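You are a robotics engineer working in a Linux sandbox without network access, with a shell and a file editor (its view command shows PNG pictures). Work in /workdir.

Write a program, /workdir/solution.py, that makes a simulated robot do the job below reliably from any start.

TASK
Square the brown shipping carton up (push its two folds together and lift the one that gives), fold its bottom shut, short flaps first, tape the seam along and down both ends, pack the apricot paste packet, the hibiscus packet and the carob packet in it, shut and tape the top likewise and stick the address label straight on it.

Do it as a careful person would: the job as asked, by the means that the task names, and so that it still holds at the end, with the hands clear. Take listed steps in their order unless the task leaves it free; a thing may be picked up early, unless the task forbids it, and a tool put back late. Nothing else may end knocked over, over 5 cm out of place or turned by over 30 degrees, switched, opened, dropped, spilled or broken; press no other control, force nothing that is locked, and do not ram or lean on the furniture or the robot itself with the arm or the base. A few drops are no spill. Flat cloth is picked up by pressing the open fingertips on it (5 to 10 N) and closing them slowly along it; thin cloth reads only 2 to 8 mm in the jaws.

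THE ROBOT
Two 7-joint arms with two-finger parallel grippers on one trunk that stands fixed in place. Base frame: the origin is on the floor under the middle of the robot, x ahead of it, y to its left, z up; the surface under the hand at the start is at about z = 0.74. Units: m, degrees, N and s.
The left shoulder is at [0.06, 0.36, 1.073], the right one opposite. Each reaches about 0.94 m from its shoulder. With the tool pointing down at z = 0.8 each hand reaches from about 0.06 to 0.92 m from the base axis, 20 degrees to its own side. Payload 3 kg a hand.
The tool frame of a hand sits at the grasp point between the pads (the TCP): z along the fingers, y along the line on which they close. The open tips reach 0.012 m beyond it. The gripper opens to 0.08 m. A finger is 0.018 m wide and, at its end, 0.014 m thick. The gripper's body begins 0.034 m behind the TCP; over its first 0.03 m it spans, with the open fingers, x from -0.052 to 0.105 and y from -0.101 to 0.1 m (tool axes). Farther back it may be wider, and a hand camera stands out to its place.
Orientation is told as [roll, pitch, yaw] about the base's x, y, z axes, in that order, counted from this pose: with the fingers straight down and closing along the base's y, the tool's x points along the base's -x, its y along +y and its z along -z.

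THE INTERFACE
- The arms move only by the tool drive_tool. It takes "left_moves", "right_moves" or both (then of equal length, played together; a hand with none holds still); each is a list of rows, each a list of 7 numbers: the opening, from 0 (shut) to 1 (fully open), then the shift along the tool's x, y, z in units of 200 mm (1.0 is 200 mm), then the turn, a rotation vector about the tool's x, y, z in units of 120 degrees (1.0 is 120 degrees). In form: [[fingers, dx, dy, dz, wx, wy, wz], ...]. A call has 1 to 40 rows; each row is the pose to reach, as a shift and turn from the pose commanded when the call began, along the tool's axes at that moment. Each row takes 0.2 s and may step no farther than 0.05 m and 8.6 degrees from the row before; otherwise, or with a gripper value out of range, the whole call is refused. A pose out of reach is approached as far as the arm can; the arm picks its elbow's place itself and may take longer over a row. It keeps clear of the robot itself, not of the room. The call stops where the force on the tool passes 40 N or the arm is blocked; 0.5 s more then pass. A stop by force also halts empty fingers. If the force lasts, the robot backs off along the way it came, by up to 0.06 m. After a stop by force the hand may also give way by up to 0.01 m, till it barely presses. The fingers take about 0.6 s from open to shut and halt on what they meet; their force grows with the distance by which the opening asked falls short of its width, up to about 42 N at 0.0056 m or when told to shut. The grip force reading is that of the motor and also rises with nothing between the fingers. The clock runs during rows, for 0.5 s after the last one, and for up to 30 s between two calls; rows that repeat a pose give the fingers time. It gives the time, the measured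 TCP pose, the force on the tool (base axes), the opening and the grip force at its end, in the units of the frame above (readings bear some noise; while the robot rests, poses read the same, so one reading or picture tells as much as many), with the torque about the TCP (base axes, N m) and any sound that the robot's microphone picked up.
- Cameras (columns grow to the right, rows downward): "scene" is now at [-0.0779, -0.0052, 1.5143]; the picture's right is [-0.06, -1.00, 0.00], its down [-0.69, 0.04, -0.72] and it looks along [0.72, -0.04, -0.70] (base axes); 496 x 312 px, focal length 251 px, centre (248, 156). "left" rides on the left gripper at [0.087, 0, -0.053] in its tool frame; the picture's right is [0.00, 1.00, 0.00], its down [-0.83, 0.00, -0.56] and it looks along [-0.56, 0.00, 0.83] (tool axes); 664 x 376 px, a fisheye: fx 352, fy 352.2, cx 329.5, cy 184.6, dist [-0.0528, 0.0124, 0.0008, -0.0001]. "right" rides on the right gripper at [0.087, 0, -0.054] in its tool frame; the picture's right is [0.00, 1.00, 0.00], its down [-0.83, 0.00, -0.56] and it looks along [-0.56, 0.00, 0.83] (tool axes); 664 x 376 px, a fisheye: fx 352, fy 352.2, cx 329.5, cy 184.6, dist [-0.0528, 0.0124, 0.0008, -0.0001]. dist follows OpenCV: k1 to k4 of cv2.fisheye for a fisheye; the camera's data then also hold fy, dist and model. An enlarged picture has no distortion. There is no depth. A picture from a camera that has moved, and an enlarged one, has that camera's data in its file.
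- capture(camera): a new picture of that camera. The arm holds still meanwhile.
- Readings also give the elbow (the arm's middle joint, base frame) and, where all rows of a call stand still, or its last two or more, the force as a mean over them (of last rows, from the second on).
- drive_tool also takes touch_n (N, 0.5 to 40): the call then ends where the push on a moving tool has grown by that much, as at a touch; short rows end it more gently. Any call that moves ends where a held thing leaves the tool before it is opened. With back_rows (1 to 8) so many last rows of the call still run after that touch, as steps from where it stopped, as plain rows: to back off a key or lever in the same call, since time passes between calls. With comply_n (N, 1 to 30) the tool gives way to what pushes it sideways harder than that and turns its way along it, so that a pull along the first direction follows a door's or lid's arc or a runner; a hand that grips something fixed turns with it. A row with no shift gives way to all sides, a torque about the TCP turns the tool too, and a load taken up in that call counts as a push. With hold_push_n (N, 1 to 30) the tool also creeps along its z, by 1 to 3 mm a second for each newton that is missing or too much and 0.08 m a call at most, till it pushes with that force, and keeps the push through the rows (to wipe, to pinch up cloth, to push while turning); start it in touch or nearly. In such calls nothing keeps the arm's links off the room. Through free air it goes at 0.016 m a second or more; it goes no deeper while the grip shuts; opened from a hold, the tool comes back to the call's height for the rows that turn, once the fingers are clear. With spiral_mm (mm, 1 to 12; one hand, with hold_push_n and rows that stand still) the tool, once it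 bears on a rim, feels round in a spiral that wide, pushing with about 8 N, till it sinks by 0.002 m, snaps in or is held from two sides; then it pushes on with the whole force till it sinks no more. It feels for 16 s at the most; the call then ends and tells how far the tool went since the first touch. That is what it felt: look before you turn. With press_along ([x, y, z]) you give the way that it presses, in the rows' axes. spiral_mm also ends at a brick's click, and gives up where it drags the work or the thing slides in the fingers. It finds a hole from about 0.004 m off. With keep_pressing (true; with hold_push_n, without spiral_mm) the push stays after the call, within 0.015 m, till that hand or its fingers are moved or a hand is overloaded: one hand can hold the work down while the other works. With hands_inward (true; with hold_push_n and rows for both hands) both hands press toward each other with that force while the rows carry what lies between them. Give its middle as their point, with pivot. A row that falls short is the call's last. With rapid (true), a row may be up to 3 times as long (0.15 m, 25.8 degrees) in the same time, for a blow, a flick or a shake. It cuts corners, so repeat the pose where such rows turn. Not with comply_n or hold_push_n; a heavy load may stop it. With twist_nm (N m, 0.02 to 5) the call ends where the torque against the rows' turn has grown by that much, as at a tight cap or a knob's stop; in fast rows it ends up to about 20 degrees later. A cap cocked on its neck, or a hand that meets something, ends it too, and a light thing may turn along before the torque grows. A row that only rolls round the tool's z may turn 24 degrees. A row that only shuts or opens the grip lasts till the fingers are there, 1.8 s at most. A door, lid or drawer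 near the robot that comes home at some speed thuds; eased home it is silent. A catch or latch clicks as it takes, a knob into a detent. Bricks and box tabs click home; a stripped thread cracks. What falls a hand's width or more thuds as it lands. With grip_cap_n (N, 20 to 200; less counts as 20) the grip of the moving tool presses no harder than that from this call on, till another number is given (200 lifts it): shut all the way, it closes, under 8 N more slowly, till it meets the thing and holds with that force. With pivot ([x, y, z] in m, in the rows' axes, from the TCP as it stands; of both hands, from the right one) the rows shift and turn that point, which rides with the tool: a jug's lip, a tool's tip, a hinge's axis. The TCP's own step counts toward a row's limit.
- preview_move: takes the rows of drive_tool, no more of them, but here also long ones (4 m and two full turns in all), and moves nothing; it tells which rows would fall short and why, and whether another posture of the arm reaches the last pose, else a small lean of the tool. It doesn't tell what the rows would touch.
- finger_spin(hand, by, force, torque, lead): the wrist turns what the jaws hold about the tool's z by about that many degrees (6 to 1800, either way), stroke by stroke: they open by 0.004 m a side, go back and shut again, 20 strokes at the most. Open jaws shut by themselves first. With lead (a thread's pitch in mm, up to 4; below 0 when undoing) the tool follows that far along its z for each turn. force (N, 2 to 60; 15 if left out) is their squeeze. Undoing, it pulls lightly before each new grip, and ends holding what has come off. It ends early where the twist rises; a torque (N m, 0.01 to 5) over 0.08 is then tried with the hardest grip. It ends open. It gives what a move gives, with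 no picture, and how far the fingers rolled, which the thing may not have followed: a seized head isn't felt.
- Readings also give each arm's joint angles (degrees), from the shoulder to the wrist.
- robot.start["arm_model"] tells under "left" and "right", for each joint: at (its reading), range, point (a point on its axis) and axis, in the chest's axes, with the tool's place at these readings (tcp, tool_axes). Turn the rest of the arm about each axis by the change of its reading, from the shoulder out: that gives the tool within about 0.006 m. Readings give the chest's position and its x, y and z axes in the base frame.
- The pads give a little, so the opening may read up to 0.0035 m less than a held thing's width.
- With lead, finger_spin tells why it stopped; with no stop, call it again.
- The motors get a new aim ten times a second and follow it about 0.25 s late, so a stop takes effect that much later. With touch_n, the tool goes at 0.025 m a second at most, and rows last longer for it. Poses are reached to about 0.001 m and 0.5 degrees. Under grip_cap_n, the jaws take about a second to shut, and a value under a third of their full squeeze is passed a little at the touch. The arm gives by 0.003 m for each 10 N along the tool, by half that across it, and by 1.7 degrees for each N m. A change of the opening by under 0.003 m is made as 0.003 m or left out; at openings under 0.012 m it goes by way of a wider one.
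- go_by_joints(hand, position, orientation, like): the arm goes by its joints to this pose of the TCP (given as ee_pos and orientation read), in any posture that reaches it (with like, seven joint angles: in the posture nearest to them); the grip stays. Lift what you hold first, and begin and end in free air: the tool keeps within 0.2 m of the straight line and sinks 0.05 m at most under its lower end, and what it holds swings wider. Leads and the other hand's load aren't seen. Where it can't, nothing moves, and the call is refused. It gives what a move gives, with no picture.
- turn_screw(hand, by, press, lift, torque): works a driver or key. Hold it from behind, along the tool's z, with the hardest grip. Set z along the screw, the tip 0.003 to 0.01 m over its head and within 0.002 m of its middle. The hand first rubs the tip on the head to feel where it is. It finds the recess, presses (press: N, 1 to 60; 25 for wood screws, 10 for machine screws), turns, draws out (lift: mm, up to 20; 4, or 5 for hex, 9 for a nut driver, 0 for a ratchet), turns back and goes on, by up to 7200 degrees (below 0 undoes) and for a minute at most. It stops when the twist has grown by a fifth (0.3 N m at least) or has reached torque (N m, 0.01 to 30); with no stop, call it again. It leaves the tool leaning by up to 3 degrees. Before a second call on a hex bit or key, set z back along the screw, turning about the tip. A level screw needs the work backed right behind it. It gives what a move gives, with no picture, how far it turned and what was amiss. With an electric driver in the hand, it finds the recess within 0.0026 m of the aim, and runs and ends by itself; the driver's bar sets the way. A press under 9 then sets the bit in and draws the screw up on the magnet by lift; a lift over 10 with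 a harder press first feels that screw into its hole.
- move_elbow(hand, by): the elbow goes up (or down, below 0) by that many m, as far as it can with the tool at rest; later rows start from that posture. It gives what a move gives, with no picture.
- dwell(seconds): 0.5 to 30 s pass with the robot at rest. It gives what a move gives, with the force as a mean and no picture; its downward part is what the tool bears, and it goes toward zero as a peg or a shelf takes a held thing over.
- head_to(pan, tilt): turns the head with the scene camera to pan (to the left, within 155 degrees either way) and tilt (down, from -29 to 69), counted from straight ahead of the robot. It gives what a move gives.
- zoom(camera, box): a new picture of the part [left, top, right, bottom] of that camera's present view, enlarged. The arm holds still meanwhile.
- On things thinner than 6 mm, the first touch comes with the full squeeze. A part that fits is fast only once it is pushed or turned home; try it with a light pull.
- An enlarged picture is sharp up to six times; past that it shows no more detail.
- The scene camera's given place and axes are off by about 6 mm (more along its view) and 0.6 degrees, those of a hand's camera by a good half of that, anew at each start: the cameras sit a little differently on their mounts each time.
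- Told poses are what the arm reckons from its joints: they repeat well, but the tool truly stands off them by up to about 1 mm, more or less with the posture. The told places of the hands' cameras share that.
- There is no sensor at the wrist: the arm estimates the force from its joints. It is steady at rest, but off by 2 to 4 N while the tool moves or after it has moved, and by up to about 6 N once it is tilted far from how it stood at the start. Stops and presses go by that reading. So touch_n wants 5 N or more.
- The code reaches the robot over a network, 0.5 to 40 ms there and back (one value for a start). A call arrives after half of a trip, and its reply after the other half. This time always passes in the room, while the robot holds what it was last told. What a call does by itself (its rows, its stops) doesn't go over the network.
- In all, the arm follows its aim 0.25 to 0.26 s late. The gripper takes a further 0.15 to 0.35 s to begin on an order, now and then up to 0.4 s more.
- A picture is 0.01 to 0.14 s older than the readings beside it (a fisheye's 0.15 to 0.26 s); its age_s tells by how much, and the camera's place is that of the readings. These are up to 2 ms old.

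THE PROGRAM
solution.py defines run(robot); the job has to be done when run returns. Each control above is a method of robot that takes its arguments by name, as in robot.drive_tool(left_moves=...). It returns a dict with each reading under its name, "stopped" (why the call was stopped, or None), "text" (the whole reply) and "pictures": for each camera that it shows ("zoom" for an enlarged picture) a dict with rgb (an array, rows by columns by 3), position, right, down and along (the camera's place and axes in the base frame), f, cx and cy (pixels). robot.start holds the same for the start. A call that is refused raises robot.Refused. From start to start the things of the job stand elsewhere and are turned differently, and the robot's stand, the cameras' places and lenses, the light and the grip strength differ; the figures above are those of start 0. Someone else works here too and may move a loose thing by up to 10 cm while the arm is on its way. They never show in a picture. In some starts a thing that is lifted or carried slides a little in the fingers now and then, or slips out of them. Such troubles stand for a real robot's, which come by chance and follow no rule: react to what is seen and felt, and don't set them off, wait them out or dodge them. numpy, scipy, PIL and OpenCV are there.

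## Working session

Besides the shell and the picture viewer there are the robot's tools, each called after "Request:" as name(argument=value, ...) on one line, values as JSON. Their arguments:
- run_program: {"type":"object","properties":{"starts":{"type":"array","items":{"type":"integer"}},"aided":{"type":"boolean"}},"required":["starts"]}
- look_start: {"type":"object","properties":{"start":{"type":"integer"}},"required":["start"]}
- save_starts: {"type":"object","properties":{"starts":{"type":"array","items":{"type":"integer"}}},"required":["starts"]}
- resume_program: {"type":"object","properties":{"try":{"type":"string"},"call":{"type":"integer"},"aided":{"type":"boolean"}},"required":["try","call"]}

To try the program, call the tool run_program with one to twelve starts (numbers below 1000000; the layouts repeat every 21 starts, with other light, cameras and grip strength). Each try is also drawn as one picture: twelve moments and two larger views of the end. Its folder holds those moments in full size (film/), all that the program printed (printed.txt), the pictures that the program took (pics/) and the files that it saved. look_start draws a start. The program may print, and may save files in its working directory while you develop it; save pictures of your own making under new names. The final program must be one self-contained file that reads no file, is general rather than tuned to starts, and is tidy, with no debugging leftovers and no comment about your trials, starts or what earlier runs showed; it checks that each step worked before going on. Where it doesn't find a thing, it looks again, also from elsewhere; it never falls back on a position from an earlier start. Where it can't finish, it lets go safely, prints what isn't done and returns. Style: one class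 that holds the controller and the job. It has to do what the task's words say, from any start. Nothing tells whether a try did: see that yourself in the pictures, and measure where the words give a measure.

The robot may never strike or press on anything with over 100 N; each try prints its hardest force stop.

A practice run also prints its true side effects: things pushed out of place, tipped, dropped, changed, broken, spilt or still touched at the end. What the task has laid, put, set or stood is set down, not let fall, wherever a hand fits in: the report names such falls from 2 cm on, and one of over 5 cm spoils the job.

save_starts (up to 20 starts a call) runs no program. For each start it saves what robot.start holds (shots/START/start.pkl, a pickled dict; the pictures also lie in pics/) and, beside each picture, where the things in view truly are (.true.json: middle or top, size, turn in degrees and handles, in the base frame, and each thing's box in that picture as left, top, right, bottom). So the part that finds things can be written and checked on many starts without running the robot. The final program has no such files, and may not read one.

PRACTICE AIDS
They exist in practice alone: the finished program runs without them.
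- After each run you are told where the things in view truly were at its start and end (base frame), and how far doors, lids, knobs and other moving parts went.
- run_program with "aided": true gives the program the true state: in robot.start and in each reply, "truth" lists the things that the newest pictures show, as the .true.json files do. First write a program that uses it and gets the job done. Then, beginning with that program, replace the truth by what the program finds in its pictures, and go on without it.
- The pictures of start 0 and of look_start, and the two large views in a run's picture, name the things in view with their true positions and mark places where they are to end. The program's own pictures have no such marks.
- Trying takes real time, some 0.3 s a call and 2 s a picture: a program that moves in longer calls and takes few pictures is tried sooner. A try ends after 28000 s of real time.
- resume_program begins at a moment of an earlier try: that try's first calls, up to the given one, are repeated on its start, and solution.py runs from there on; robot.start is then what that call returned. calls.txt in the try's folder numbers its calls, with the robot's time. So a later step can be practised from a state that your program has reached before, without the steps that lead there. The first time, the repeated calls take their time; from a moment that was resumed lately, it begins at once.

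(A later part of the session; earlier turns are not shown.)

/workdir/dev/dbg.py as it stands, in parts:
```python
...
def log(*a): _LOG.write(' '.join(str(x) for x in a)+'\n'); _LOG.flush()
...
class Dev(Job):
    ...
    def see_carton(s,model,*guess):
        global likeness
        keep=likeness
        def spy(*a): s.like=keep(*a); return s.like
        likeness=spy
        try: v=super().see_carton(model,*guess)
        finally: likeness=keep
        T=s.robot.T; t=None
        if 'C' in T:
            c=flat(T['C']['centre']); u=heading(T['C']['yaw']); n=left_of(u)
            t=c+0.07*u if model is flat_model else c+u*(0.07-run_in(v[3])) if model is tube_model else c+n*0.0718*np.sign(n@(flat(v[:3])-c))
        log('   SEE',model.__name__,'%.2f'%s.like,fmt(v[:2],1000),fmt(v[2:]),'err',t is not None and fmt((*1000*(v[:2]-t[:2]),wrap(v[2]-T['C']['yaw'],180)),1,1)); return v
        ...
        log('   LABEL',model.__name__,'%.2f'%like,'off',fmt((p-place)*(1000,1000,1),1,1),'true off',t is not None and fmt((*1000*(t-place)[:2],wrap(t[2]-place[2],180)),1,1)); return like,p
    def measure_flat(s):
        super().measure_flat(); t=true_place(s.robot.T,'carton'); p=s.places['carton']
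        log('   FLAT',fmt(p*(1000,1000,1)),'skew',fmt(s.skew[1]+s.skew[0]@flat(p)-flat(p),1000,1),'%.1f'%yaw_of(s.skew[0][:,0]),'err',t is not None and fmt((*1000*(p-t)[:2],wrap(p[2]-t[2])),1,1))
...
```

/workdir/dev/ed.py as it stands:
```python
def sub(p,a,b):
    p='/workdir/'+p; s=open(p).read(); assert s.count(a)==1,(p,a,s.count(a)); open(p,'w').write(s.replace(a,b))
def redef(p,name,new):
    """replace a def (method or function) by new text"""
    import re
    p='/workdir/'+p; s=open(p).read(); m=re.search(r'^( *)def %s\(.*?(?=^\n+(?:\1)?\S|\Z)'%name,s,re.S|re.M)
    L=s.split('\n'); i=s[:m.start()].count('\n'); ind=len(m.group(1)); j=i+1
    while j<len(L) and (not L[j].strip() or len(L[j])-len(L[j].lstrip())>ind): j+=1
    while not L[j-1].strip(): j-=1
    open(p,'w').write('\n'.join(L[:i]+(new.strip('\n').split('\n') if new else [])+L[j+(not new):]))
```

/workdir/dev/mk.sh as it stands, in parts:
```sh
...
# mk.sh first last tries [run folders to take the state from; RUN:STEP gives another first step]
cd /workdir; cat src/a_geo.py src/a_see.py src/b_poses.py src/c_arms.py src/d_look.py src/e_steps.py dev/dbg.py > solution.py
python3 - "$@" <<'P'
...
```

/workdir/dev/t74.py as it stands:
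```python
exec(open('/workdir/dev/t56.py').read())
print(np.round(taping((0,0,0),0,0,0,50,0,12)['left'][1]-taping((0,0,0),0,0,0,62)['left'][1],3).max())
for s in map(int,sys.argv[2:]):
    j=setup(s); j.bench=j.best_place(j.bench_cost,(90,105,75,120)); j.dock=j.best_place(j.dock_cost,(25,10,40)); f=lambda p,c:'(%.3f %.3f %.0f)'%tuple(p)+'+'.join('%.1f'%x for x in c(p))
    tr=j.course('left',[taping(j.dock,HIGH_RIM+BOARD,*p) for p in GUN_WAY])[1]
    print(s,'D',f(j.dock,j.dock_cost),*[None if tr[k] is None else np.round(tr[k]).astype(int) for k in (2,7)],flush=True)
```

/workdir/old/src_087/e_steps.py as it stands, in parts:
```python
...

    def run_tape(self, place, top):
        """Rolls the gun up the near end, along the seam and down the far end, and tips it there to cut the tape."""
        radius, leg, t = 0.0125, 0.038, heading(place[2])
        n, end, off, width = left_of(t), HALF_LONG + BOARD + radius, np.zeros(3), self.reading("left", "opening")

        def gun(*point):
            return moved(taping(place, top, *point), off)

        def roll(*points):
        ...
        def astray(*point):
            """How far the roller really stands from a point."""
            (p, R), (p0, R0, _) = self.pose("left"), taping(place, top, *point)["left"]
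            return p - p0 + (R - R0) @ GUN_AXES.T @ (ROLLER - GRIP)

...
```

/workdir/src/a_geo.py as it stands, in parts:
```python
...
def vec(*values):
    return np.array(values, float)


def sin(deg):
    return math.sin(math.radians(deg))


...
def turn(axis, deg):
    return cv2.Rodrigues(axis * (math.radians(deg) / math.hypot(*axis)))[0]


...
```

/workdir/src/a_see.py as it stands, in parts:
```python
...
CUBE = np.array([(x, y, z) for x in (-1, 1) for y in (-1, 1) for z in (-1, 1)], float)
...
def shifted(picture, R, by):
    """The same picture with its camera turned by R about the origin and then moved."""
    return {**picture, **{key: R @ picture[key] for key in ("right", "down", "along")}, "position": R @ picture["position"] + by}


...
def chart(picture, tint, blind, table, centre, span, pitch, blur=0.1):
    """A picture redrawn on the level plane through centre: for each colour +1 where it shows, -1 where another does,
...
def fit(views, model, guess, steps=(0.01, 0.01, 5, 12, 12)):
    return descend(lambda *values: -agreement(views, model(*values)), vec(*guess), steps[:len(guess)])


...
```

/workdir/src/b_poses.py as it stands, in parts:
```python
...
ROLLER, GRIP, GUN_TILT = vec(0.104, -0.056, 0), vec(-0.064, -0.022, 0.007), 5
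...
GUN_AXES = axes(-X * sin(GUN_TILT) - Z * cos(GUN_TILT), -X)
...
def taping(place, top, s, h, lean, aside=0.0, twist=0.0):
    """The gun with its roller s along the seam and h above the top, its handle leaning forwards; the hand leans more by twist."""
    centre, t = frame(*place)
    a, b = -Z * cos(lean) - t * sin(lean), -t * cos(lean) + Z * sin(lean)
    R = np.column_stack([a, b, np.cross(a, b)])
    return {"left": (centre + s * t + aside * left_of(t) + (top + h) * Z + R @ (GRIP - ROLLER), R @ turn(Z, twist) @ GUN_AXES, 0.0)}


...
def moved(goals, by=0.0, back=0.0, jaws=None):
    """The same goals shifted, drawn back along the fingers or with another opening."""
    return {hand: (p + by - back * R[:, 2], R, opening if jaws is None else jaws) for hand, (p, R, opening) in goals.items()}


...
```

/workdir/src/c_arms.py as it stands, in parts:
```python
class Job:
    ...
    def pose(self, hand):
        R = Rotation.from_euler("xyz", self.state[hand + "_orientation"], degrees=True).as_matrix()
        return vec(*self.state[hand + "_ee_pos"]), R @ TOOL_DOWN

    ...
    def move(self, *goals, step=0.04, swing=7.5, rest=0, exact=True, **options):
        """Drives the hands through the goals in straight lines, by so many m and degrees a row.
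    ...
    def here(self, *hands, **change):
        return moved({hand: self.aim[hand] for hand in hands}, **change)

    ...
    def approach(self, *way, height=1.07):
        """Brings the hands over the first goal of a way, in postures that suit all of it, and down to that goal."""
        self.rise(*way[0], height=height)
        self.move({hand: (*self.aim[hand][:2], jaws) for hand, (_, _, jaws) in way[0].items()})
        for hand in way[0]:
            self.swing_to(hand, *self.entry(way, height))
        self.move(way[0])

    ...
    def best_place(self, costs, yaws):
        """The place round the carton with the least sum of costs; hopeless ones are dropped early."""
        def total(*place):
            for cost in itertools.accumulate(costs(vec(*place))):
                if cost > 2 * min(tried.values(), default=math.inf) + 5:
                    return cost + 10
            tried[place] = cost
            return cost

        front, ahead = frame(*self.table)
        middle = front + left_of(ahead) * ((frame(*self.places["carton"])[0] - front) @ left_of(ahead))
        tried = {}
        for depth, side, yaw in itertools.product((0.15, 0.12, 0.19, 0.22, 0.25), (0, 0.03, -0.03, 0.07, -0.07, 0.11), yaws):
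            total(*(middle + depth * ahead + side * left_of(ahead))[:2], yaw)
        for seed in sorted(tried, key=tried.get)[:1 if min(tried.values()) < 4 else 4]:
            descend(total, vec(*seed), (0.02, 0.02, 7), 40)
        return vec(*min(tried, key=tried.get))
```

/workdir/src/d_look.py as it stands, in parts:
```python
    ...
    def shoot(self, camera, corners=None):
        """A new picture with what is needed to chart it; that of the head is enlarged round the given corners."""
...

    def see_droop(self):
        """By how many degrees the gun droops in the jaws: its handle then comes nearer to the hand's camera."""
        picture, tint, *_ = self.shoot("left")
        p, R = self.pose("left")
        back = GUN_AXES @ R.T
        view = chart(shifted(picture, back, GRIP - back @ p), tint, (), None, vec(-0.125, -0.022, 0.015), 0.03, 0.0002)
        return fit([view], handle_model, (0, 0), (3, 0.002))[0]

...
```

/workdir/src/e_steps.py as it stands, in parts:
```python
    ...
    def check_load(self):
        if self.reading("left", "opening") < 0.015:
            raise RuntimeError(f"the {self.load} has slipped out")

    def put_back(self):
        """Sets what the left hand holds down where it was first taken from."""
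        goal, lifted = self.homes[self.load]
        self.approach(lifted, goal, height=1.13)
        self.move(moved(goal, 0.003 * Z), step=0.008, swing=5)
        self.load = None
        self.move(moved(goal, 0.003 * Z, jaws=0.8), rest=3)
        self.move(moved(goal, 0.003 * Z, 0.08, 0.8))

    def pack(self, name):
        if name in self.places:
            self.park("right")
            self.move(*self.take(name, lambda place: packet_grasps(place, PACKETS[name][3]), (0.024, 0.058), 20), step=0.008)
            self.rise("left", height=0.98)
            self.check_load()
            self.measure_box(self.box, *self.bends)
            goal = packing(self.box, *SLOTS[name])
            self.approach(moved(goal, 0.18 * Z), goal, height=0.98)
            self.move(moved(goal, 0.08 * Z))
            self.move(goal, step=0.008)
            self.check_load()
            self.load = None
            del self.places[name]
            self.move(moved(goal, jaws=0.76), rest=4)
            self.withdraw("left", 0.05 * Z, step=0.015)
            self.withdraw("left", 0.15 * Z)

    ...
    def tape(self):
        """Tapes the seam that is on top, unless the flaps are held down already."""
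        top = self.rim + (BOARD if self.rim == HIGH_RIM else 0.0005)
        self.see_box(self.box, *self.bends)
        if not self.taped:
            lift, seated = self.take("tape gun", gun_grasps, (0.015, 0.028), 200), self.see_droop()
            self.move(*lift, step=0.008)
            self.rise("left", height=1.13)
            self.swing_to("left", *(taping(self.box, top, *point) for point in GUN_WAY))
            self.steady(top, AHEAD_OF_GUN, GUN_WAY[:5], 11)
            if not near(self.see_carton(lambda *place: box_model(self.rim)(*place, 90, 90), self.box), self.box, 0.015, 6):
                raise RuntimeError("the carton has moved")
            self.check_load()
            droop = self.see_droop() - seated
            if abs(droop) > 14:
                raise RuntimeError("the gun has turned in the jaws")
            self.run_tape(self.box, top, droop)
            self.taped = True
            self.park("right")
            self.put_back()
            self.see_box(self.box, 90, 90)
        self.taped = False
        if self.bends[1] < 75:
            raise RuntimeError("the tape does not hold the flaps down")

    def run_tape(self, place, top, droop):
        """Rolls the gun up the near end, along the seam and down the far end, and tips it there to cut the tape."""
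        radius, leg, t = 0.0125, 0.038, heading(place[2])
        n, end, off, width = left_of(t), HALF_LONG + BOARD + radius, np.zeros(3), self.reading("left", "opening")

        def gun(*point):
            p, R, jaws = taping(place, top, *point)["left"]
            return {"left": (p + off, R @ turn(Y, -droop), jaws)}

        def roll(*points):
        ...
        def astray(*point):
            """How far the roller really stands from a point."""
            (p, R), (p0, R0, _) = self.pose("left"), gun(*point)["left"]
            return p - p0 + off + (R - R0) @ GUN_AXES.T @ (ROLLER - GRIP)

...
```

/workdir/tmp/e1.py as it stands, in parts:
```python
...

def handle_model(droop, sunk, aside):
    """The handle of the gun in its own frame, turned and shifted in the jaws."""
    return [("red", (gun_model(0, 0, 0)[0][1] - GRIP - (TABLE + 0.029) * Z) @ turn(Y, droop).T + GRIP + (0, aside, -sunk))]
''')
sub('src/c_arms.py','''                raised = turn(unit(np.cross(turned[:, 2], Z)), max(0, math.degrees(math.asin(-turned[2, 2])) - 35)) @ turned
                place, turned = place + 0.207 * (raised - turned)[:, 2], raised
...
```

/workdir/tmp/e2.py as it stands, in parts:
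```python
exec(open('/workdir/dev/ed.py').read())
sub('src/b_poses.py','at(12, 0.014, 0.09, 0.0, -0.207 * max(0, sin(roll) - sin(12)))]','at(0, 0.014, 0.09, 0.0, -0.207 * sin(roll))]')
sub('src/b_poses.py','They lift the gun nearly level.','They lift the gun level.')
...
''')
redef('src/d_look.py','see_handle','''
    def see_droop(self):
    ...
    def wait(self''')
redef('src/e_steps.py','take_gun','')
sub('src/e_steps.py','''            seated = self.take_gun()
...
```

```bash
cd /workdir; cat > tmp/e3.py <<'E'
exec(open('/workdir/dev/ed.py').read())
redef('src/b_poses.py','handle_model','''
def handle_model(droop, sunk, aside):
    """The gun's handle, turned and shifted in the jaws, in the frame that the gun should have."""
    return [("red", (CUBE * (0.064, 0.011, 0.0065) + (-0.126, -0.022, 0.0025) - GRIP) @ turn(Y, droop).T + GRIP + (0, aside, -sunk))]
''')
redef('src/d_look.py','see_droop','''
    def see_sag(self):
        """How far the gun's roller hangs from its place in the hand, by the way that the handle lies in the hand's picture."""
        picture, tint, *_ = self.shoot("left")
        p, R = self.pose("left")
        back = GUN_AXES @ R.T
        view = chart(shifted(picture, back, GRIP - back @ p), tint, (), None, vec(-0.115, -0.022, 0.015), 0.04, 0.0002)
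        droop, sunk, _ = fit([view], handle_model, (0, 0, 0), (4, 0.004, 0.002))
        return sunk + (ROLLER - GRIP)[0] * sin(droop)
''')
sub('src/e_steps.py','self.see_droop()\n            self.move(*lift, step=0.008)\n','self.see_sag()\n            self.move(*lift, step=0.008)\n            self.check_gun(seated)\n')
sub('src/e_steps.py','''            self.check_load()
            droop = self.see_droop() - seated
            if abs(droop) > 14:
                raise RuntimeError("the gun has turned in the jaws")
            self.run_tape(self.box, top, droop)
''','''            self.check_gun(seated)
            self.run_tape(self.box, top)
''')
sub('src/e_steps.py','def run_tape(self, place, top, droop):','def run_tape(self, place, top):')
sub('src/e_steps.py','''            p, R, jaws = taping(place, top, *point)["left"]
            return {"left": (p + off, R @ turn(Y, -droop), jaws)}
''','''            return moved(taping(place, top, *point), off)
''')
sub('src/e_steps.py','''            (p, R), (p0, R0, _) = self.pose("left"), gun(*point)["left"]
            return p - p0 + off + (R - R0)''','''            (p, R), (p0, R0, _) = self.pose("left"), taping(place, top, *point)["left"]
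            return p - p0 + (R - R0)''')
redef('src/e_steps.py','put_back','''
    def check_gun(self, seated):
        self.check_load()
        if abs(self.see_sag() - seated) > 0.012:
            raise RuntimeError("the tape gun has slid in the jaws")

    def put_back(self):
        """Sets what the left hand holds down where it was first taken from; if it has slid, it meets the table early."""
        goal, lifted = self.homes[self.load]
        self.approach(lifted, goal, height=1.13)
        with contextlib.suppress(RuntimeError):
            self.move(moved(goal, 0.003 * Z), step=0.008, swing=5, touch_n=14)
        self.load = None
        self.move(self.here("left", jaws=0.8), rest=3, exact=False)
        self.move(self.here("left", back=0.08), exact=False)
''')
E
python3 tmp/e3.py; cat dev/t77.py; python3 dev/t77.py '0[5-8]*' | cut -c1-220 | tail -70
```

```text
import re,glob,sys
for f in sorted(glob.glob('/workdir/runs/%s*/log.txt'%sys.argv[1])):
    last=None; o=[]
    for l in open(f):
        if not l.startswith('#'): continue
        m=re.search(r'HELD (.{5})\[([^]]*)\]g(\d+)',l)
        if m:
            d=list(map(int,m[2].split()))
            if last and last[0]==m[1] and max(abs(a-b) for a,b in zip(d,last[1]))>=3 and 'take ' not in l and 'put_back ' not in l: o.append('%s %s %s %s>%s g%s'%(l.split()[0],l.split()[2].split('.',2)[-1][-28:],m[1],last[1],d,m[3]))
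            last=(m[1],d)
        elif ' L[' in l and re.search(r' L\[[^|]* o([\d.]+)',l) and float(re.search(r' L\[[^|]* o([\d.]+)',l)[1])>56: last=None
    if o: print(f.split('/')[3],*o,sep='\n    ')
    #165 f.put_back.approach.swing_to red t [-43, 17, 19]>[-40, 17, 27] g22
    #166 f.put_back.approach.swing_to red t [-40, 17, 27]>[-36, 17, 34] g22
    #187 tape.swing_to red t [-42, 17, 13]>[-35, 16, 25] g23
    #234 tape.rise red t [-43, 18, 13]>[-42, 17, 17] g22
    #235 tape.swing_to red t [-42, 17, 17]>[-41, 17, 21] g22
069_start13
    #462 e.put_back.approach.swing_to red t [-43, 18, 3]>[-41, 18, 8] g26
069_start14
    #123 tape.rise red t [-43, 17, 14]>[-41, 17, 21] g22
    #124 tape.swing_to red t [-41, 17, 21]>[-39, 18, 25] g22
    #187 tape.rise red t [-47, 17, 8]>[-46, 17, 17] g22
    #188 tape.swing_to red t [-46, 17, 17]>[-40, 18, 29] g21
    #226 k_off.put_back.approach.rise red t [-40, 17, 29]>[-45, 17, 21] g23
    #230 f.put_back.approach.swing_to red t [-45, 18, 22]>[-40, 17, 31] g22
    #251 tape.swing_to red t [-45, 18, 9]>[-40, 18, 25] g22
082_start12
    #133 tape.swing_to red t [-31, 17, 5]>[-28, 17, 8] g22
082_start14
    #164 tape.run_tape.press_top.roll red t [-35, 13, 4]>[-33, 17, 4] g22
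    #431 tape.run_tape.press_top.roll red t [-35, 13, 4]>[-31, 17, 4] g21
082_start5
    #474 tape.run_tape red t [-31, 17, 9]>[-36, 17, 9] g37
    #486 tape.put_back.approach red t [-36, 17, 9]>[-36, 17, 12] g37
085_start12
    #188 tape.run_tape red t [-36, 13, 5]>[-36, 16, 5] g22
    #193 tape.run_tape red t [-36, 15, 6]>[-35, 18, 6] g22
    #472 tape.run_tape.tape_wall.roll red t [-35, 12, 6]>[-36, 9, 5] g22
    #475 tape.run_tape red t [-36, 11, 6]>[-34, 16, 6] g22
085_start14
    #186 e.put_back.approach.swing_to red t [-35, 12, 4]>[-34, 18, 5] g22
085_start15
    #175 tape.run_tape red t [-37, 12, 6]>[-38, 15, 6] g22
    #482 tape.run_tape.tape_wall.roll red t [-34, 15, 7]>[-36, 12, 7] g22
    #486 tape.run_tape red t [-37, 13, 7]>[-37, 16, 6] g22
086_start14
    #383 tape.rise red t [-36, 17, 6]>[-34, 17, 12] g22
    #384 tape.swing_to red t [-34, 17, 12]>[-32, 17, 17] g22
    #413 tape.run_tape.tape_wall.roll red t [-31, 23, 17]>[-34, 20, 17] g22
    #414 tape.run_tape red t [-34, 20, 17]>[-37, 17, 17] g22
    #428 f.put_back.approach.swing_to red t [-35, 18, 18]>[-32, 17, 23] g22
    #482 tape.run_tape.press_top.roll red t [-36, 11, 3]>[-32, 17, 4] g22
    #498 tape.run_tape.roll red t [-30, 20, 4]>[-32, 17, 4] g22
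    #514 tape.run_tape red t [-36, 11, 4]>[-37, 16, 4] g22
087_start12
    #27 trial red t [-30, 18, 6]>[-28, 17, 9] g22
    #39 trial red t [-29, 18, 8]>[-27, 17, 13] g22
    #42 trial red t [-27, 18, 12]>[-29, 18, 6] g22
    #57 trial red t [-29, 17, 5]>[-30, 17, 2] g22
    #62 trial red t [-29, 17, 3]>[-30, 17, 0] g22
    #67 trial red t [-30, 17, 0]>[-31, 17, 10] g22
    #77 trial red t [-30, 18, 10]>[-37, 17, 15] g22
    #87 trial red t [-37, 18, 15]>[-29, 18, 6] g21
    #89 trial red t [-29, 17, 4]>[-28, 17, 7] g21
087_start15
    #29 trial red t [-29, 18, 9]>[-26, 17, 15] g22
    #32 trial red t [-27, 17, 15]>[-30, 17, 11] g22
    #39 trial red t [-29, 17, 5]>[-27, 17, 10] g22
    #42 trial red t [-27, 17, 10]>[-29, 17, 6] g22
    #49 trial red t [-29, 17, 6]>[-28, 17, 9] g22
    #52 trial red t [-28, 17, 10]>[-30, 17, 6] g22
    #59 trial red t [-30, 18, -1]>[-31, 17, 3] g22
    #62 trial red t [-30, 17, 3]>[-31, 18, -1] g22
088_start19
    #87 trial red t [-30, 17, 6]>[-24, 17, 20] g20
089_start12
    #91 trial red t [-30, 18, 5]>[-30, 17, 8] g22
    #92 trial red t [-30, 17, 8]>[-28, 17, 11] g22
089_start16
    #21 trial red t [-30, 15, 5]>[-28, 16, 30] g26
    #44 k_off.put_back.approach.rise red t [-31, 17, 22]>[-28, 17, 27] g26
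```

```bash
cd /workdir; sed -i 's/itertools.product((0.15, 0.12, 0.19, 0.22, 0.25), (0, 0.03, -0.03, 0.07, -0.07, 0.11), yaws)/itertools.product((0.15, 0.12, 0.1, 0.19, 0.22, 0.25), (0, 0.03, -0.03, 0.06, -0.07, 0.09, 0.12), yaws)/' src/c_arms.py; cat dev/t52.py | head -30; (time python3 dev/t74.py x 1 4) 2>&1 | grep -v -E "^$|user|sys" & (python3 dev/t74.py x 16 2) ; wait
```

```text
exec(open('/workdir/dev/t50.py').read().split('\nif __name__')[0])
def room(j,way):
    o=[]
    for h in way[0]:
        c,tr=j.course(h,[g for g in way if h in g]); best=(9,)
        for k,(g,q) in enumerate(zip([g for g in way if h in g],tr)):
            b=spheres(h,q,g[h][2]) if q is not None else carried(PALM,*g[h][:2])
            for n,p in j.places.items():
                for part in BULK.get(n,()): best=min(best,(clearances(b,vec(*p,*part)[None])[0],n[:5],k))
        o.append('%s %.1f %.0fmm %s@%d'%(h[0],c,1000*best[0],*best[1:]))
    return ' | '.join(o)
if __name__=='__main__':
  for s,B,Q in((9,vec(.695,.021,90),vec(.662,-.041,-119)),(2,vec(.673,-.032,103),vec(.649,-.086,-120))):
    j=setup(s); j.bench=B
    for name,shape,st in(('boxup',BOX_UP,B),('tube',TUBE_UP,vec(*Q[:2],Q[2]+180))):
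        for tilt in(35,42,50): print(s,name,tilt,room(j,[tumbling(st,B,shape,tilt,f,0.015) for f in(0,.25,.5,.75,1)]))
    print('fold',room(j,[folding(Q,-1,0,-.014),folding(Q,-1,60,0)]))
0.0
16 D (0.543 0.380 10)3.8+2.6+2.6+4.2+0.8+0.2+0.4 [-16 -10 -34 168  48 104 -18] [ 110  -97  -88   86   -6   61 -207]
0.0
1 D (0.518 0.386 4)4.9+2.0+0.8+2.6+0.5+0.4+0.4 [-66  -5  12 162  40 112 -24] [-30  44  10  82  78  99 117]
4 D (0.515 0.395 5)4.9+1.9+1.2+2.4+0.5+0.7+1.0 [-64  -4   8 162  39 112 -24] [-33  44  12  83  76  98 117]
real	2m47.891s
2 D (0.688 -0.005 26)0.1+1.0+0.1+1.4+0.1+0.4+1.5 [ 21  13  24 139 155  65 -30] [  0  54  16  66 104  51 114]
```

```bash
cd /workdir; sed -i "s/super().see_carton(model,\*guess)/super().see_carton(model,*guess)/" dev/dbg.py; python3 - <<'E'
exec(open('/workdir/dev/ed.py').read())
sub('dev/dbg.py','    def measure_flat(s):','''    def see_sag(s):
        v=super().see_sag(); log('   SAG %.1f'%(1000*v)); return v
    def measure_flat(s):''')
E
dev/mk.sh 0 99 3; cp -r src old/src_090
```

```text
(no output)
```

Request:
run_program(starts=[1,4,16,14,18,19,20,2,3,6,7,13], aided=true)

```text
start 1: the program ran to its end; ended at 693 s after 318 calls; force stops 0; side effects: parcel back bottom is still touched; parcel front bottom is still touched; parcel gun is still touched; picture: runs/090_start1/film.png
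truly, at the start (base frame, m): brown shipping carton middle [0.64, 0.334, 0.742], turned 55.0 degrees; apricot paste packet middle [0.452, 0.559, 0.759], turned -117.0 degrees; brown shipping carton inside top [0.677, 0.308, 0.813], turned 55.0 degrees; hibiscus packet middle [0.376, 0.597, 0.764], turned -117.0 degrees; carob packet middle [0.3, 0.635, 0.762], turned -117.0 degrees; address label middle [0.802, 0.165, 0.815], turned -59.0 degrees; packet tray middle [0.376, 0.597, 0.746], turned 153.0 degrees; brown shipping carton left top flap middle [0.553, 0.352, 0.748], turned to 0.0 degrees (shut 90.0, open 0.0); brown shipping carton front top flap middle [0.57, 0.383, 0.742], turned to 0.0 degrees (shut 90.0, open 0.0); brown shipping carton back top flap middle [0.649, 0.498, 0.751], turned to 0.0 degrees (shut 90.0, open 0.0); brown shipping carton left wall middle [0.62, 0.305, 0.748], turned to 2.0 degrees (shut 90.0, open 0.0); brown shipping carton left bottom flap middle [0.688, 0.258, 0.748], turned to 0.0 degrees (shut 90.0, open 0.0); red tape gun middle [0.501, 0.777, 0.769], turned -51.0 degrees; label feeder middle [0.825, 0.178, 0.777], turned -59.0 degrees; brown shipping carton back wall middle [0.72, 0.449, 0.751], turned to 178.0 degrees (shut 90.0, open 0.0)
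truly, at the end (base frame, m): brown shipping carton middle [0.526, 0.315, 0.861], turned 9.0 degrees; apricot paste packet middle [0.429, 0.553, 0.759], turned -122.0 degrees; brown shipping carton inside top [0.515, 0.386, 0.906], turned 9.0 degrees; hibiscus packet middle [0.356, 0.597, 0.764], turned -122.0 degrees; carob packet middle [0.284, 0.642, 0.762], turned -122.0 degrees; address label middle [0.803, 0.164, 0.815], turned -59.0 degrees; brown shipping carton right bottom flap middle [0.588, 0.399, 0.908], turned to 89.5 degrees (shut 90.0, open 0.0); red tape gun middle [0.248, 0.353, 0.988], turned -13.0 degrees; brown shipping carton back bottom flap middle [0.515, 0.423, 0.916], turned to 83.8 degrees (shut 90.0, open 0.0); brown shipping carton front bottom flap middle [0.52, 0.35, 0.915], turned to 84.7 degrees (shut 90.0, open 0.0); brown shipping carton right wall middle [0.623, 0.403, 0.861], turned to 87.4 degrees (shut 90.0, open 0.0); brown shipping carton back wall middle [0.51, 0.458, 0.861], turned to 92.6 degrees (shut 90.0, open 0.0); brown shipping carton left bottom flap middle [0.448, 0.374, 0.908], turned to 90.1 degrees (shut 90.0, open 0.0); brown shipping carton left wall middle [0.412, 0.37, 0.861], turned to 87.4 degrees (shut 90.0, open 0.0); brown shipping carton back top flap middle [0.51, 0.458, 0.775], turned to 0.5 degrees (shut 90.0, open 0.0); brown shipping carton front top flap middle [0.526, 0.316, 0.775], turned to 1.1 degrees (shut 90.0, open 0.0)
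truly, parts that move: brown shipping carton left top flap turns from 90 (shut) to 0 (open) degrees: 0 at the start, 0 to 0 on the way, 0 at the end; brown shipping carton front top flap turns from 90 (shut) to 0 (open) degrees: 0 at the start, 0 to 1.9 on the way, 1.1 at the end; brown shipping carton back top flap turns from 90 (shut) to 0 (open) degrees: 0 at the start, -1.2 to 1.2 on the way, 0.5 at the end; brown shipping carton left wall turns from 90 (shut) to 0 (open) degrees: 2 at the start, 2 to 135 on the way, 87.4 at the end; brown shipping carton left bottom flap turns from 90 (shut) to 0 (open) degrees: 0 at the start, -0.1 to 149.6 on the way, 90.1 at the end; brown shipping carton back wall turns from 90 (shut) to 0 (open) degrees: 178 at the start, 45 to 178 on the way, 92.6 at the end; brown shipping carton right top flap turns from 90 (shut) to 0 (open) degrees: -0 at the start, -1.5 to 0.1 on the way, -1.2 at the end; brown shipping carton front bottom flap turns from 90 (shut) to 0 (open) degrees: 0 at the start, 0 to 90.3 on the way, 84.7 at the end
Could not tape the bottom: the tape did not catch
Could not tape the bottom: the tape gun has slid in the jaws
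GAVE UP 7 tape the bottom stopped in row 21 (left hand): the arm was blocked; the commanded pose is now the measured one

start 4: the program ran to its end; ended at 611 s after 284 calls; force stops 0; side effects: parcel back bottom is still touched; parcel front bottom is still touched; parcel gun is still touched; picture: runs/090_start4/film.png
truly, at the start (base frame, m): brown shipping carton middle [0.562, 0.435, 0.742], turned -45.0 degrees; apricot paste packet middle [0.277, 0.714, 0.759], turned 42.0 degrees; brown shipping carton inside top [0.53, 0.404, 0.813], turned -45.0 degrees; hibiscus packet middle [0.334, 0.651, 0.764], turned 42.0 degrees; carob packet middle [0.391, 0.588, 0.762], turned 42.0 degrees; address label middle [0.824, 0.167, 0.815], turned -58.0 degrees; brown shipping carton left bottom flap middle [0.479, 0.402, 0.748], turned to 0.0 degrees (shut 90.0, open 0.0); packet tray middle [0.334, 0.651, 0.746], turned -48.0 degrees; brown shipping carton left wall middle [0.537, 0.46, 0.748], turned to 2.0 degrees (shut 90.0, open 0.0); brown shipping carton front bottom flap middle [0.501, 0.374, 0.742], turned to 0.0 degrees (shut 90.0, open 0.0); brown shipping carton left top flap middle [0.595, 0.519, 0.748], turned to 0.0 degrees (shut 90.0, open 0.0); brown shipping carton front top flap middle [0.623, 0.497, 0.742], turned to 0.0 degrees (shut 90.0, open 0.0); red tape gun middle [0.459, 0.831, 0.769], turned -59.0 degrees; brown shipping carton back bottom flap middle [0.6, 0.275, 0.751], turned to 0.0 degrees (shut 90.0, open 0.0); brown shipping carton right bottom flap middle [0.628, 0.253, 0.744], turned to -0.0 degrees (shut 90.0, open 0.0); brown shipping carton back wall middle [0.661, 0.337, 0.751], turned to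 178.0 degrees (shut 90.0, open 0.0)
truly, at the end (base frame, m): brown shipping carton middle [0.508, 0.47, 0.861], turned -168.0 degrees; apricot paste packet middle [0.277, 0.714, 0.759], turned 42.0 degrees; brown shipping carton inside top [0.522, 0.4, 0.906], turned -168.0 degrees; hibiscus packet middle [0.334, 0.651, 0.764], turned 42.0 degrees; carob packet middle [0.391, 0.588, 0.762], turned 42.0 degrees; address label middle [0.824, 0.167, 0.815], turned -58.0 degrees; brown shipping carton left bottom flap middle [0.589, 0.415, 0.908], turned to 90.0 degrees (shut 90.0, open 0.0); red tape gun middle [0.248, 0.338, 0.966], turned -13.0 degrees; brown shipping carton front bottom flap middle [0.515, 0.435, 0.912], turned to 90.3 degrees (shut 90.0, open 0.0); brown shipping carton back bottom flap middle [0.523, 0.363, 0.912], turned to 90.3 degrees (shut 90.0, open 0.0); brown shipping carton left wall middle [0.624, 0.42, 0.861], turned to 87.3 degrees (shut 90.0, open 0.0); brown shipping carton back wall middle [0.53, 0.328, 0.861], turned to 92.7 degrees (shut 90.0, open 0.0); brown shipping carton right bottom flap middle [0.45, 0.383, 0.908], turned to 90.0 degrees (shut 90.0, open 0.0); brown shipping carton right wall middle [0.414, 0.377, 0.861], turned to 87.3 degrees (shut 90.0, open 0.0); brown shipping carton front top flap middle [0.508, 0.469, 0.775], turned to 0.8 degrees (shut 90.0, open 0.0); brown shipping carton back top flap middle [0.53, 0.328, 0.775], turned to 0.6 degrees (shut 90.0, open 0.0)
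truly, parts that move: brown shipping carton left bottom flap turns from 90 (shut) to 0 (open) degrees: 0 at the start, 0 to 148.1 on the way, 90 at the end; brown shipping carton left wall turns from 90 (shut) to 0 (open) degrees: 2 at the start, 2 to 135 on the way, 87.3 at the end; brown shipping carton front bottom flap turns from 90 (shut) to 0 (open) degrees: 0 at the start, 0 to 90.3 on the way, 90.3 at the end; brown shipping carton left top flap turns from 90 (shut) to 0 (open) degrees: 0 at the start, 0 to 0 on the way, 0 at the end; brown shipping carton front top flap turns from 90 (shut) to 0 (open) degrees: 0 at the start, -0.3 to 1.2 on the way, 0.8 at the end; brown shipping carton back bottom flap turns from 90 (shut) to 0 (open) degrees: 0 at the start, -0.7 to 90.3 on the way, 90.3 at the end; brown shipping carton right bottom flap turns from 90 (shut) to 0 (open) degrees: -0 at the start, -0 to 148.4 on the way, 90 at the end; brown shipping carton back wall turns from 90 (shut) to 0 (open) degrees: 178 at the start, 45 to 178 on the way, 92.7 at the end
Could not tape the bottom: the tape gun has slid in the jaws
Could not tape the bottom: the tape did not catch
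GAVE UP 7 tape the bottom the tape did not catch

start 16: the program ran to its end; ended at 535 s after 247 calls; force stops 0; side effects: parcel gun is still touched; picture: runs/090_start16/film.png
truly, at the start (base frame, m): brown shipping carton middle [0.587, 0.387, 0.742], turned -44.0 degrees; apricot paste packet middle [0.299, 0.68, 0.759], turned 39.0 degrees; brown shipping carton inside top [0.555, 0.355, 0.813], turned -44.0 degrees; hibiscus packet middle [0.353, 0.614, 0.764], turned 39.0 degrees; carob packet middle [0.407, 0.548, 0.762], turned 39.0 degrees; address label middle [0.802, 0.111, 0.815], turned -32.0 degrees; brown shipping carton left bottom flap middle [0.504, 0.353, 0.748], turned to 0.0 degrees (shut 90.0, open 0.0); brown shipping carton front bottom flap middle [0.526, 0.325, 0.742], turned to 0.0 degrees (shut 90.0, open 0.0); brown shipping carton left wall middle [0.561, 0.412, 0.748], turned to 2.0 degrees (shut 90.0, open 0.0); packet tray middle [0.353, 0.614, 0.746], turned -51.0 degrees; brown shipping carton left top flap middle [0.619, 0.471, 0.748], turned to 0.0 degrees (shut 90.0, open 0.0); brown shipping carton front top flap middle [0.647, 0.449, 0.742], turned to 0.0 degrees (shut 90.0, open 0.0); brown shipping carton back bottom flap middle [0.626, 0.228, 0.751], turned to 0.0 degrees (shut 90.0, open 0.0); brown shipping carton right bottom flap middle [0.654, 0.206, 0.744], turned to -0.0 degrees (shut 90.0, open 0.0); brown shipping carton back wall middle [0.687, 0.289, 0.751], turned to 178.0 degrees (shut 90.0, open 0.0); red tape gun middle [0.484, 0.776, 0.769], turned -45.0 degrees
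truly, at the end (base frame, m): brown shipping carton middle [0.504, 0.458, 0.861], turned -165.0 degrees; apricot paste packet middle [0.299, 0.68, 0.759], turned 39.0 degrees; hibiscus packet middle [0.353, 0.614, 0.764], turned 39.0 degrees; carob packet middle [0.407, 0.548, 0.762], turned 39.0 degrees; address label middle [0.802, 0.111, 0.815], turned -32.0 degrees; red tape gun middle [0.249, 0.317, 0.966], turned -10.0 degrees; brown shipping carton right wall middle [0.416, 0.36, 0.861], turned to 87.2 degrees (shut 90.0, open 0.0); brown shipping carton right bottom flap middle [0.451, 0.368, 0.909], turned to 89.0 degrees (shut 90.0, open 0.0); brown shipping carton right top flap middle [0.416, 0.36, 0.779], turned to -0.0 degrees (shut 90.0, open 0.0); brown shipping carton back bottom flap middle [0.528, 0.345, 0.934], turned to 53.2 degrees (shut 90.0, open 0.0); brown shipping carton front bottom flap middle [0.512, 0.43, 0.934], turned to 53.2 degrees (shut 90.0, open 0.0); brown shipping carton back wall middle [0.535, 0.317, 0.861], turned to 92.8 degrees (shut 90.0, open 0.0); brown shipping carton left bottom flap middle [0.588, 0.407, 0.906], turned to 94.2 degrees (shut 90.0, open 0.0); brown shipping carton back top flap middle [0.535, 0.318, 0.775], turned to 0.9 degrees (shut 90.0, open 0.0); brown shipping carton front top flap middle [0.504, 0.457, 0.775], turned to 0.9 degrees (shut 90.0, open 0.0); packet tray middle [0.353, 0.614, 0.746], turned -51.0 degrees
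truly, parts that move: brown shipping carton left bottom flap turns from 90 (shut) to 0 (open) degrees: 0 at the start, 0 to 156.1 on the way, 94.2 at the end; brown shipping carton front bottom flap turns from 90 (shut) to 0 (open) degrees: 0 at the start, -3.6 to 90.3 on the way, 53.2 at the end; brown shipping carton left wall turns from 90 (shut) to 0 (open) degrees: 2 at the start, 2 to 135 on the way, 87.2 at the end; brown shipping carton left top flap turns from 90 (shut) to 0 (open) degrees: 0 at the start, 0 to 0 on the way, 0 at the end; brown shipping carton front top flap turns from 90 (shut) to 0 (open) degrees: 0 at the start, 0 to 1 on the way, 0.9 at the end; brown shipping carton back bottom flap turns from 90 (shut) to 0 (open) degrees: 0 at the start, -1.5 to 90.3 on the way, 53.2 at the end; brown shipping carton right bottom flap turns from 90 (shut) to 0 (open) degrees: -0 at the start, -0 to 140.5 on the way, 89 at the end; brown shipping carton back wall turns from 90 (shut) to 0 (open) degrees: 178 at the start, 45 to 178 on the way, 92.8 at the end
Could not stand it on its top: stopped in row 7 (left hand): the arm was blocked; the commanded pose is now the measured one
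Could not tape the bottom: the tape gun has slid in the jaws
Could not tape the bottom: the tape did not catch
GAVE UP 7 tape the bottom the left hand fell short of its goal

start 14: the program ran to its end; ended at 794 s after 395 calls; force stops 0; side effects: parcel gun is still touched; picture: runs/090_start14/film.png
truly, at the start (base frame, m): brown shipping carton middle [0.697, 0.092, 0.742], turned -78.0 degrees; apricot paste packet middle [0.686, 0.349, 0.759], turned 171.0 degrees; brown shipping carton inside top [0.653, 0.083, 0.813], turned -78.0 degrees; hibiscus packet middle [0.699, 0.433, 0.764], turned 171.0 degrees; carob packet middle [0.712, 0.517, 0.762], turned 171.0 degrees; address label middle [0.66, -0.321, 0.815], turned -56.0 degrees; brown shipping carton back bottom flap middle [0.641, -0.062, 0.751], turned to 0.0 degrees (shut 90.0, open 0.0); brown shipping carton back wall middle [0.725, -0.045, 0.751], turned to 178.0 degrees (shut 90.0, open 0.0); label feeder middle [0.681, -0.306, 0.777], turned -56.0 degrees; brown shipping carton front bottom flap middle [0.612, 0.075, 0.742], turned to 0.0 degrees (shut 90.0, open 0.0); brown shipping carton left bottom flap middle [0.609, 0.11, 0.748], turned to 0.0 degrees (shut 90.0, open 0.0); packet tray middle [0.699, 0.433, 0.746], turned 81.0 degrees; brown shipping carton back top flap middle [0.81, -0.027, 0.751], turned to 0.0 degrees (shut 90.0, open 0.0); brown shipping carton left wall middle [0.69, 0.127, 0.748], turned to 2.0 degrees (shut 90.0, open 0.0); brown shipping carton front top flap middle [0.781, 0.11, 0.742], turned to 0.0 degrees (shut 90.0, open 0.0); brown shipping carton left top flap middle [0.77, 0.144, 0.748], turned to 0.0 degrees (shut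 90.0, open 0.0)
truly, at the end (base frame, m): brown shipping carton middle [0.66, 0.06, 0.861], turned -153.0 degrees; apricot paste packet middle [0.686, 0.349, 0.759], turned 171.0 degrees; brown shipping carton inside top [0.693, -0.004, 0.906], turned -153.0 degrees; hibiscus packet middle [0.699, 0.433, 0.764], turned 171.0 degrees; carob packet middle [0.712, 0.517, 0.762], turned 171.0 degrees; address label middle [0.66, -0.321, 0.815], turned -56.0 degrees; red tape gun middle [0.808, 0.044, 1.186], turned -143.0 degrees; brown shipping carton back bottom flap middle [0.703, -0.039, 0.912], turned to 90.3 degrees (shut 90.0, open 0.0); brown shipping carton back wall middle [0.719, -0.071, 0.861], turned to 92.8 degrees (shut 90.0, open 0.0); brown shipping carton right bottom flap middle [0.627, -0.039, 0.908], turned to 90.0 degrees (shut 90.0, open 0.0); brown shipping carton right wall middle [0.594, -0.053, 0.861], turned to 87.2 degrees (shut 90.0, open 0.0); brown shipping carton front bottom flap middle [0.677, 0.029, 0.912], turned to 90.3 degrees (shut 90.0, open 0.0); brown shipping carton back top flap middle [0.719, -0.071, 0.775], turned to 0.4 degrees (shut 90.0, open 0.0); label feeder middle [0.681, -0.306, 0.777], turned -56.0 degrees; brown shipping carton right top flap middle [0.594, -0.053, 0.779], turned to -0.0 degrees (shut 90.0, open 0.0); brown shipping carton front top flap middle [0.661, 0.06, 0.775], turned to 1.0 degrees (shut 90.0, open 0.0)
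truly, parts that move: brown shipping carton back bottom flap turns from 90 (shut) to 0 (open) degrees: 0 at the start, 0 to 90.3 on the way, 90.3 at the end; brown shipping carton back wall turns from 90 (shut) to 0 (open) degrees: 178 at the start, 45 to 178 on the way, 92.8 at the end; brown shipping carton front bottom flap turns from 90 (shut) to 0 (open) degrees: 0 at the start, -0.3 to 90.4 on the way, 90.3 at the end; brown shipping carton left bottom flap turns from 90 (shut) to 0 (open) degrees: 0 at the start, 0 to 147.6 on the way, 90 at the end; brown shipping carton back top flap turns from 90 (shut) to 0 (open) degrees: 0 at the start, 0 to 2.2 on the way, 0.4 at the end; brown shipping carton left wall turns from 90 (shut) to 0 (open) degrees: 2 at the start, 2 to 135 on the way, 87.2 at the end; brown shipping carton front top flap turns from 90 (shut) to 0 (open) degrees: 0 at the start, 0 to 2.1 on the way, 1 at the end; brown shipping carton left top flap turns from 90 (shut) to 0 (open) degrees: 0 at the start, 0 to 0 on the way, -0 at the end
Could not tape the bottom: the tape did not stick to the far end
Could not tape the bottom: the tape does not hold the flaps down
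GAVE UP 7 tape the bottom the tape did not stick to the far end

start 18: the program ran to its end; ended at 314 s after 151 calls; force stops 0; side effects: none; picture: runs/090_start18/film.png
truly, at the start (base frame, m): brown shipping carton middle [0.739, 0.056, 0.742], turned -103.0 degrees; apricot paste packet middle [0.711, 0.249, 0.759], turned -168.0 degrees; brown shipping carton inside top [0.695, 0.067, 0.813], turned -103.0 degrees; hibiscus packet middle [0.694, 0.333, 0.764], turned -168.0 degrees; carob packet middle [0.677, 0.416, 0.762], turned -168.0 degrees; address label middle [0.65, -0.31, 0.815], turned -116.0 degrees; packet tray middle [0.694, 0.333, 0.746], turned 102.0 degrees; label feeder middle [0.674, -0.321, 0.777], turned -116.0 degrees; brown shipping carton left bottom flap middle [0.666, 0.11, 0.748], turned to 0.0 degrees (shut 90.0, open 0.0); brown shipping carton back bottom flap middle [0.622, -0.06, 0.751], turned to 0.0 degrees (shut 90.0, open 0.0); brown shipping carton back wall middle [0.706, -0.08, 0.751], turned to 178.0 degrees (shut 90.0, open 0.0); brown shipping carton front bottom flap middle [0.655, 0.076, 0.742], turned to 0.0 degrees (shut 90.0, open 0.0); brown shipping carton left wall middle [0.747, 0.091, 0.748], turned to 2.0 degrees (shut 90.0, open 0.0); brown shipping carton back top flap middle [0.79, -0.1, 0.751], turned to 0.0 degrees (shut 90.0, open 0.0); red tape gun middle [0.9, 0.389, 0.769], turned -88.0 degrees; brown shipping carton left top flap middle [0.827, 0.072, 0.748], turned to 0.0 degrees (shut 90.0, open 0.0)
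truly, at the end (base frame, m): brown shipping carton middle [0.654, 0.06, 0.861], turned -151.0 degrees; apricot paste packet middle [0.711, 0.249, 0.759], turned -168.0 degrees; brown shipping carton inside top [0.689, -0.003, 0.906], turned -151.0 degrees; hibiscus packet middle [0.694, 0.333, 0.764], turned -168.0 degrees; carob packet middle [0.677, 0.416, 0.762], turned -168.0 degrees; address label middle [0.65, -0.31, 0.815], turned -116.0 degrees; label feeder middle [0.674, -0.321, 0.777], turned -116.0 degrees
truly, parts that move: brown shipping carton left bottom flap turns from 90 (shut) to 0 (open) degrees: 0 at the start, 0 to 146.1 on the way, 87.9 at the end; brown shipping carton back bottom flap turns from 90 (shut) to 0 (open) degrees: 0 at the start, 0 to 0 on the way, -0 at the end; brown shipping carton back wall turns from 90 (shut) to 0 (open) degrees: 178 at the start, 45 to 178 on the way, 92.8 at the end; brown shipping carton front bottom flap turns from 90 (shut) to 0 (open) degrees: 0 at the start, 0 to 50.9 on the way, 19.5 at the end; brown shipping carton left wall turns from 90 (shut) to 0 (open) degrees: 2 at the start, 2 to 135 on the way, 87.2 at the end; brown shipping carton back top flap turns from 90 (shut) to 0 (open) degrees: 0 at the start, 0 to 1 on the way, 1 at the end; brown shipping carton left top flap turns from 90 (shut) to 0 (open) degrees: 0 at the start, 0 to 0.8 on the way, 0.8 at the end; brown shipping carton right wall turns from 90 (shut) to 0 (open) degrees: 2 at the start, 2 to 135 on the way, 87.2 at the end
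Could not fold the bottom's long flaps: the carton did not come along
Could not fold the bottom's long flaps: the carton does not have the shape that it should
GAVE UP 6 fold the bottom's long flaps the carton does not have the shape that it should

start 19: the program crashed; ended at 990 s after 478 calls; force stops 0; side effects: parcel gun is still touched; picture: runs/090_start19/film.png
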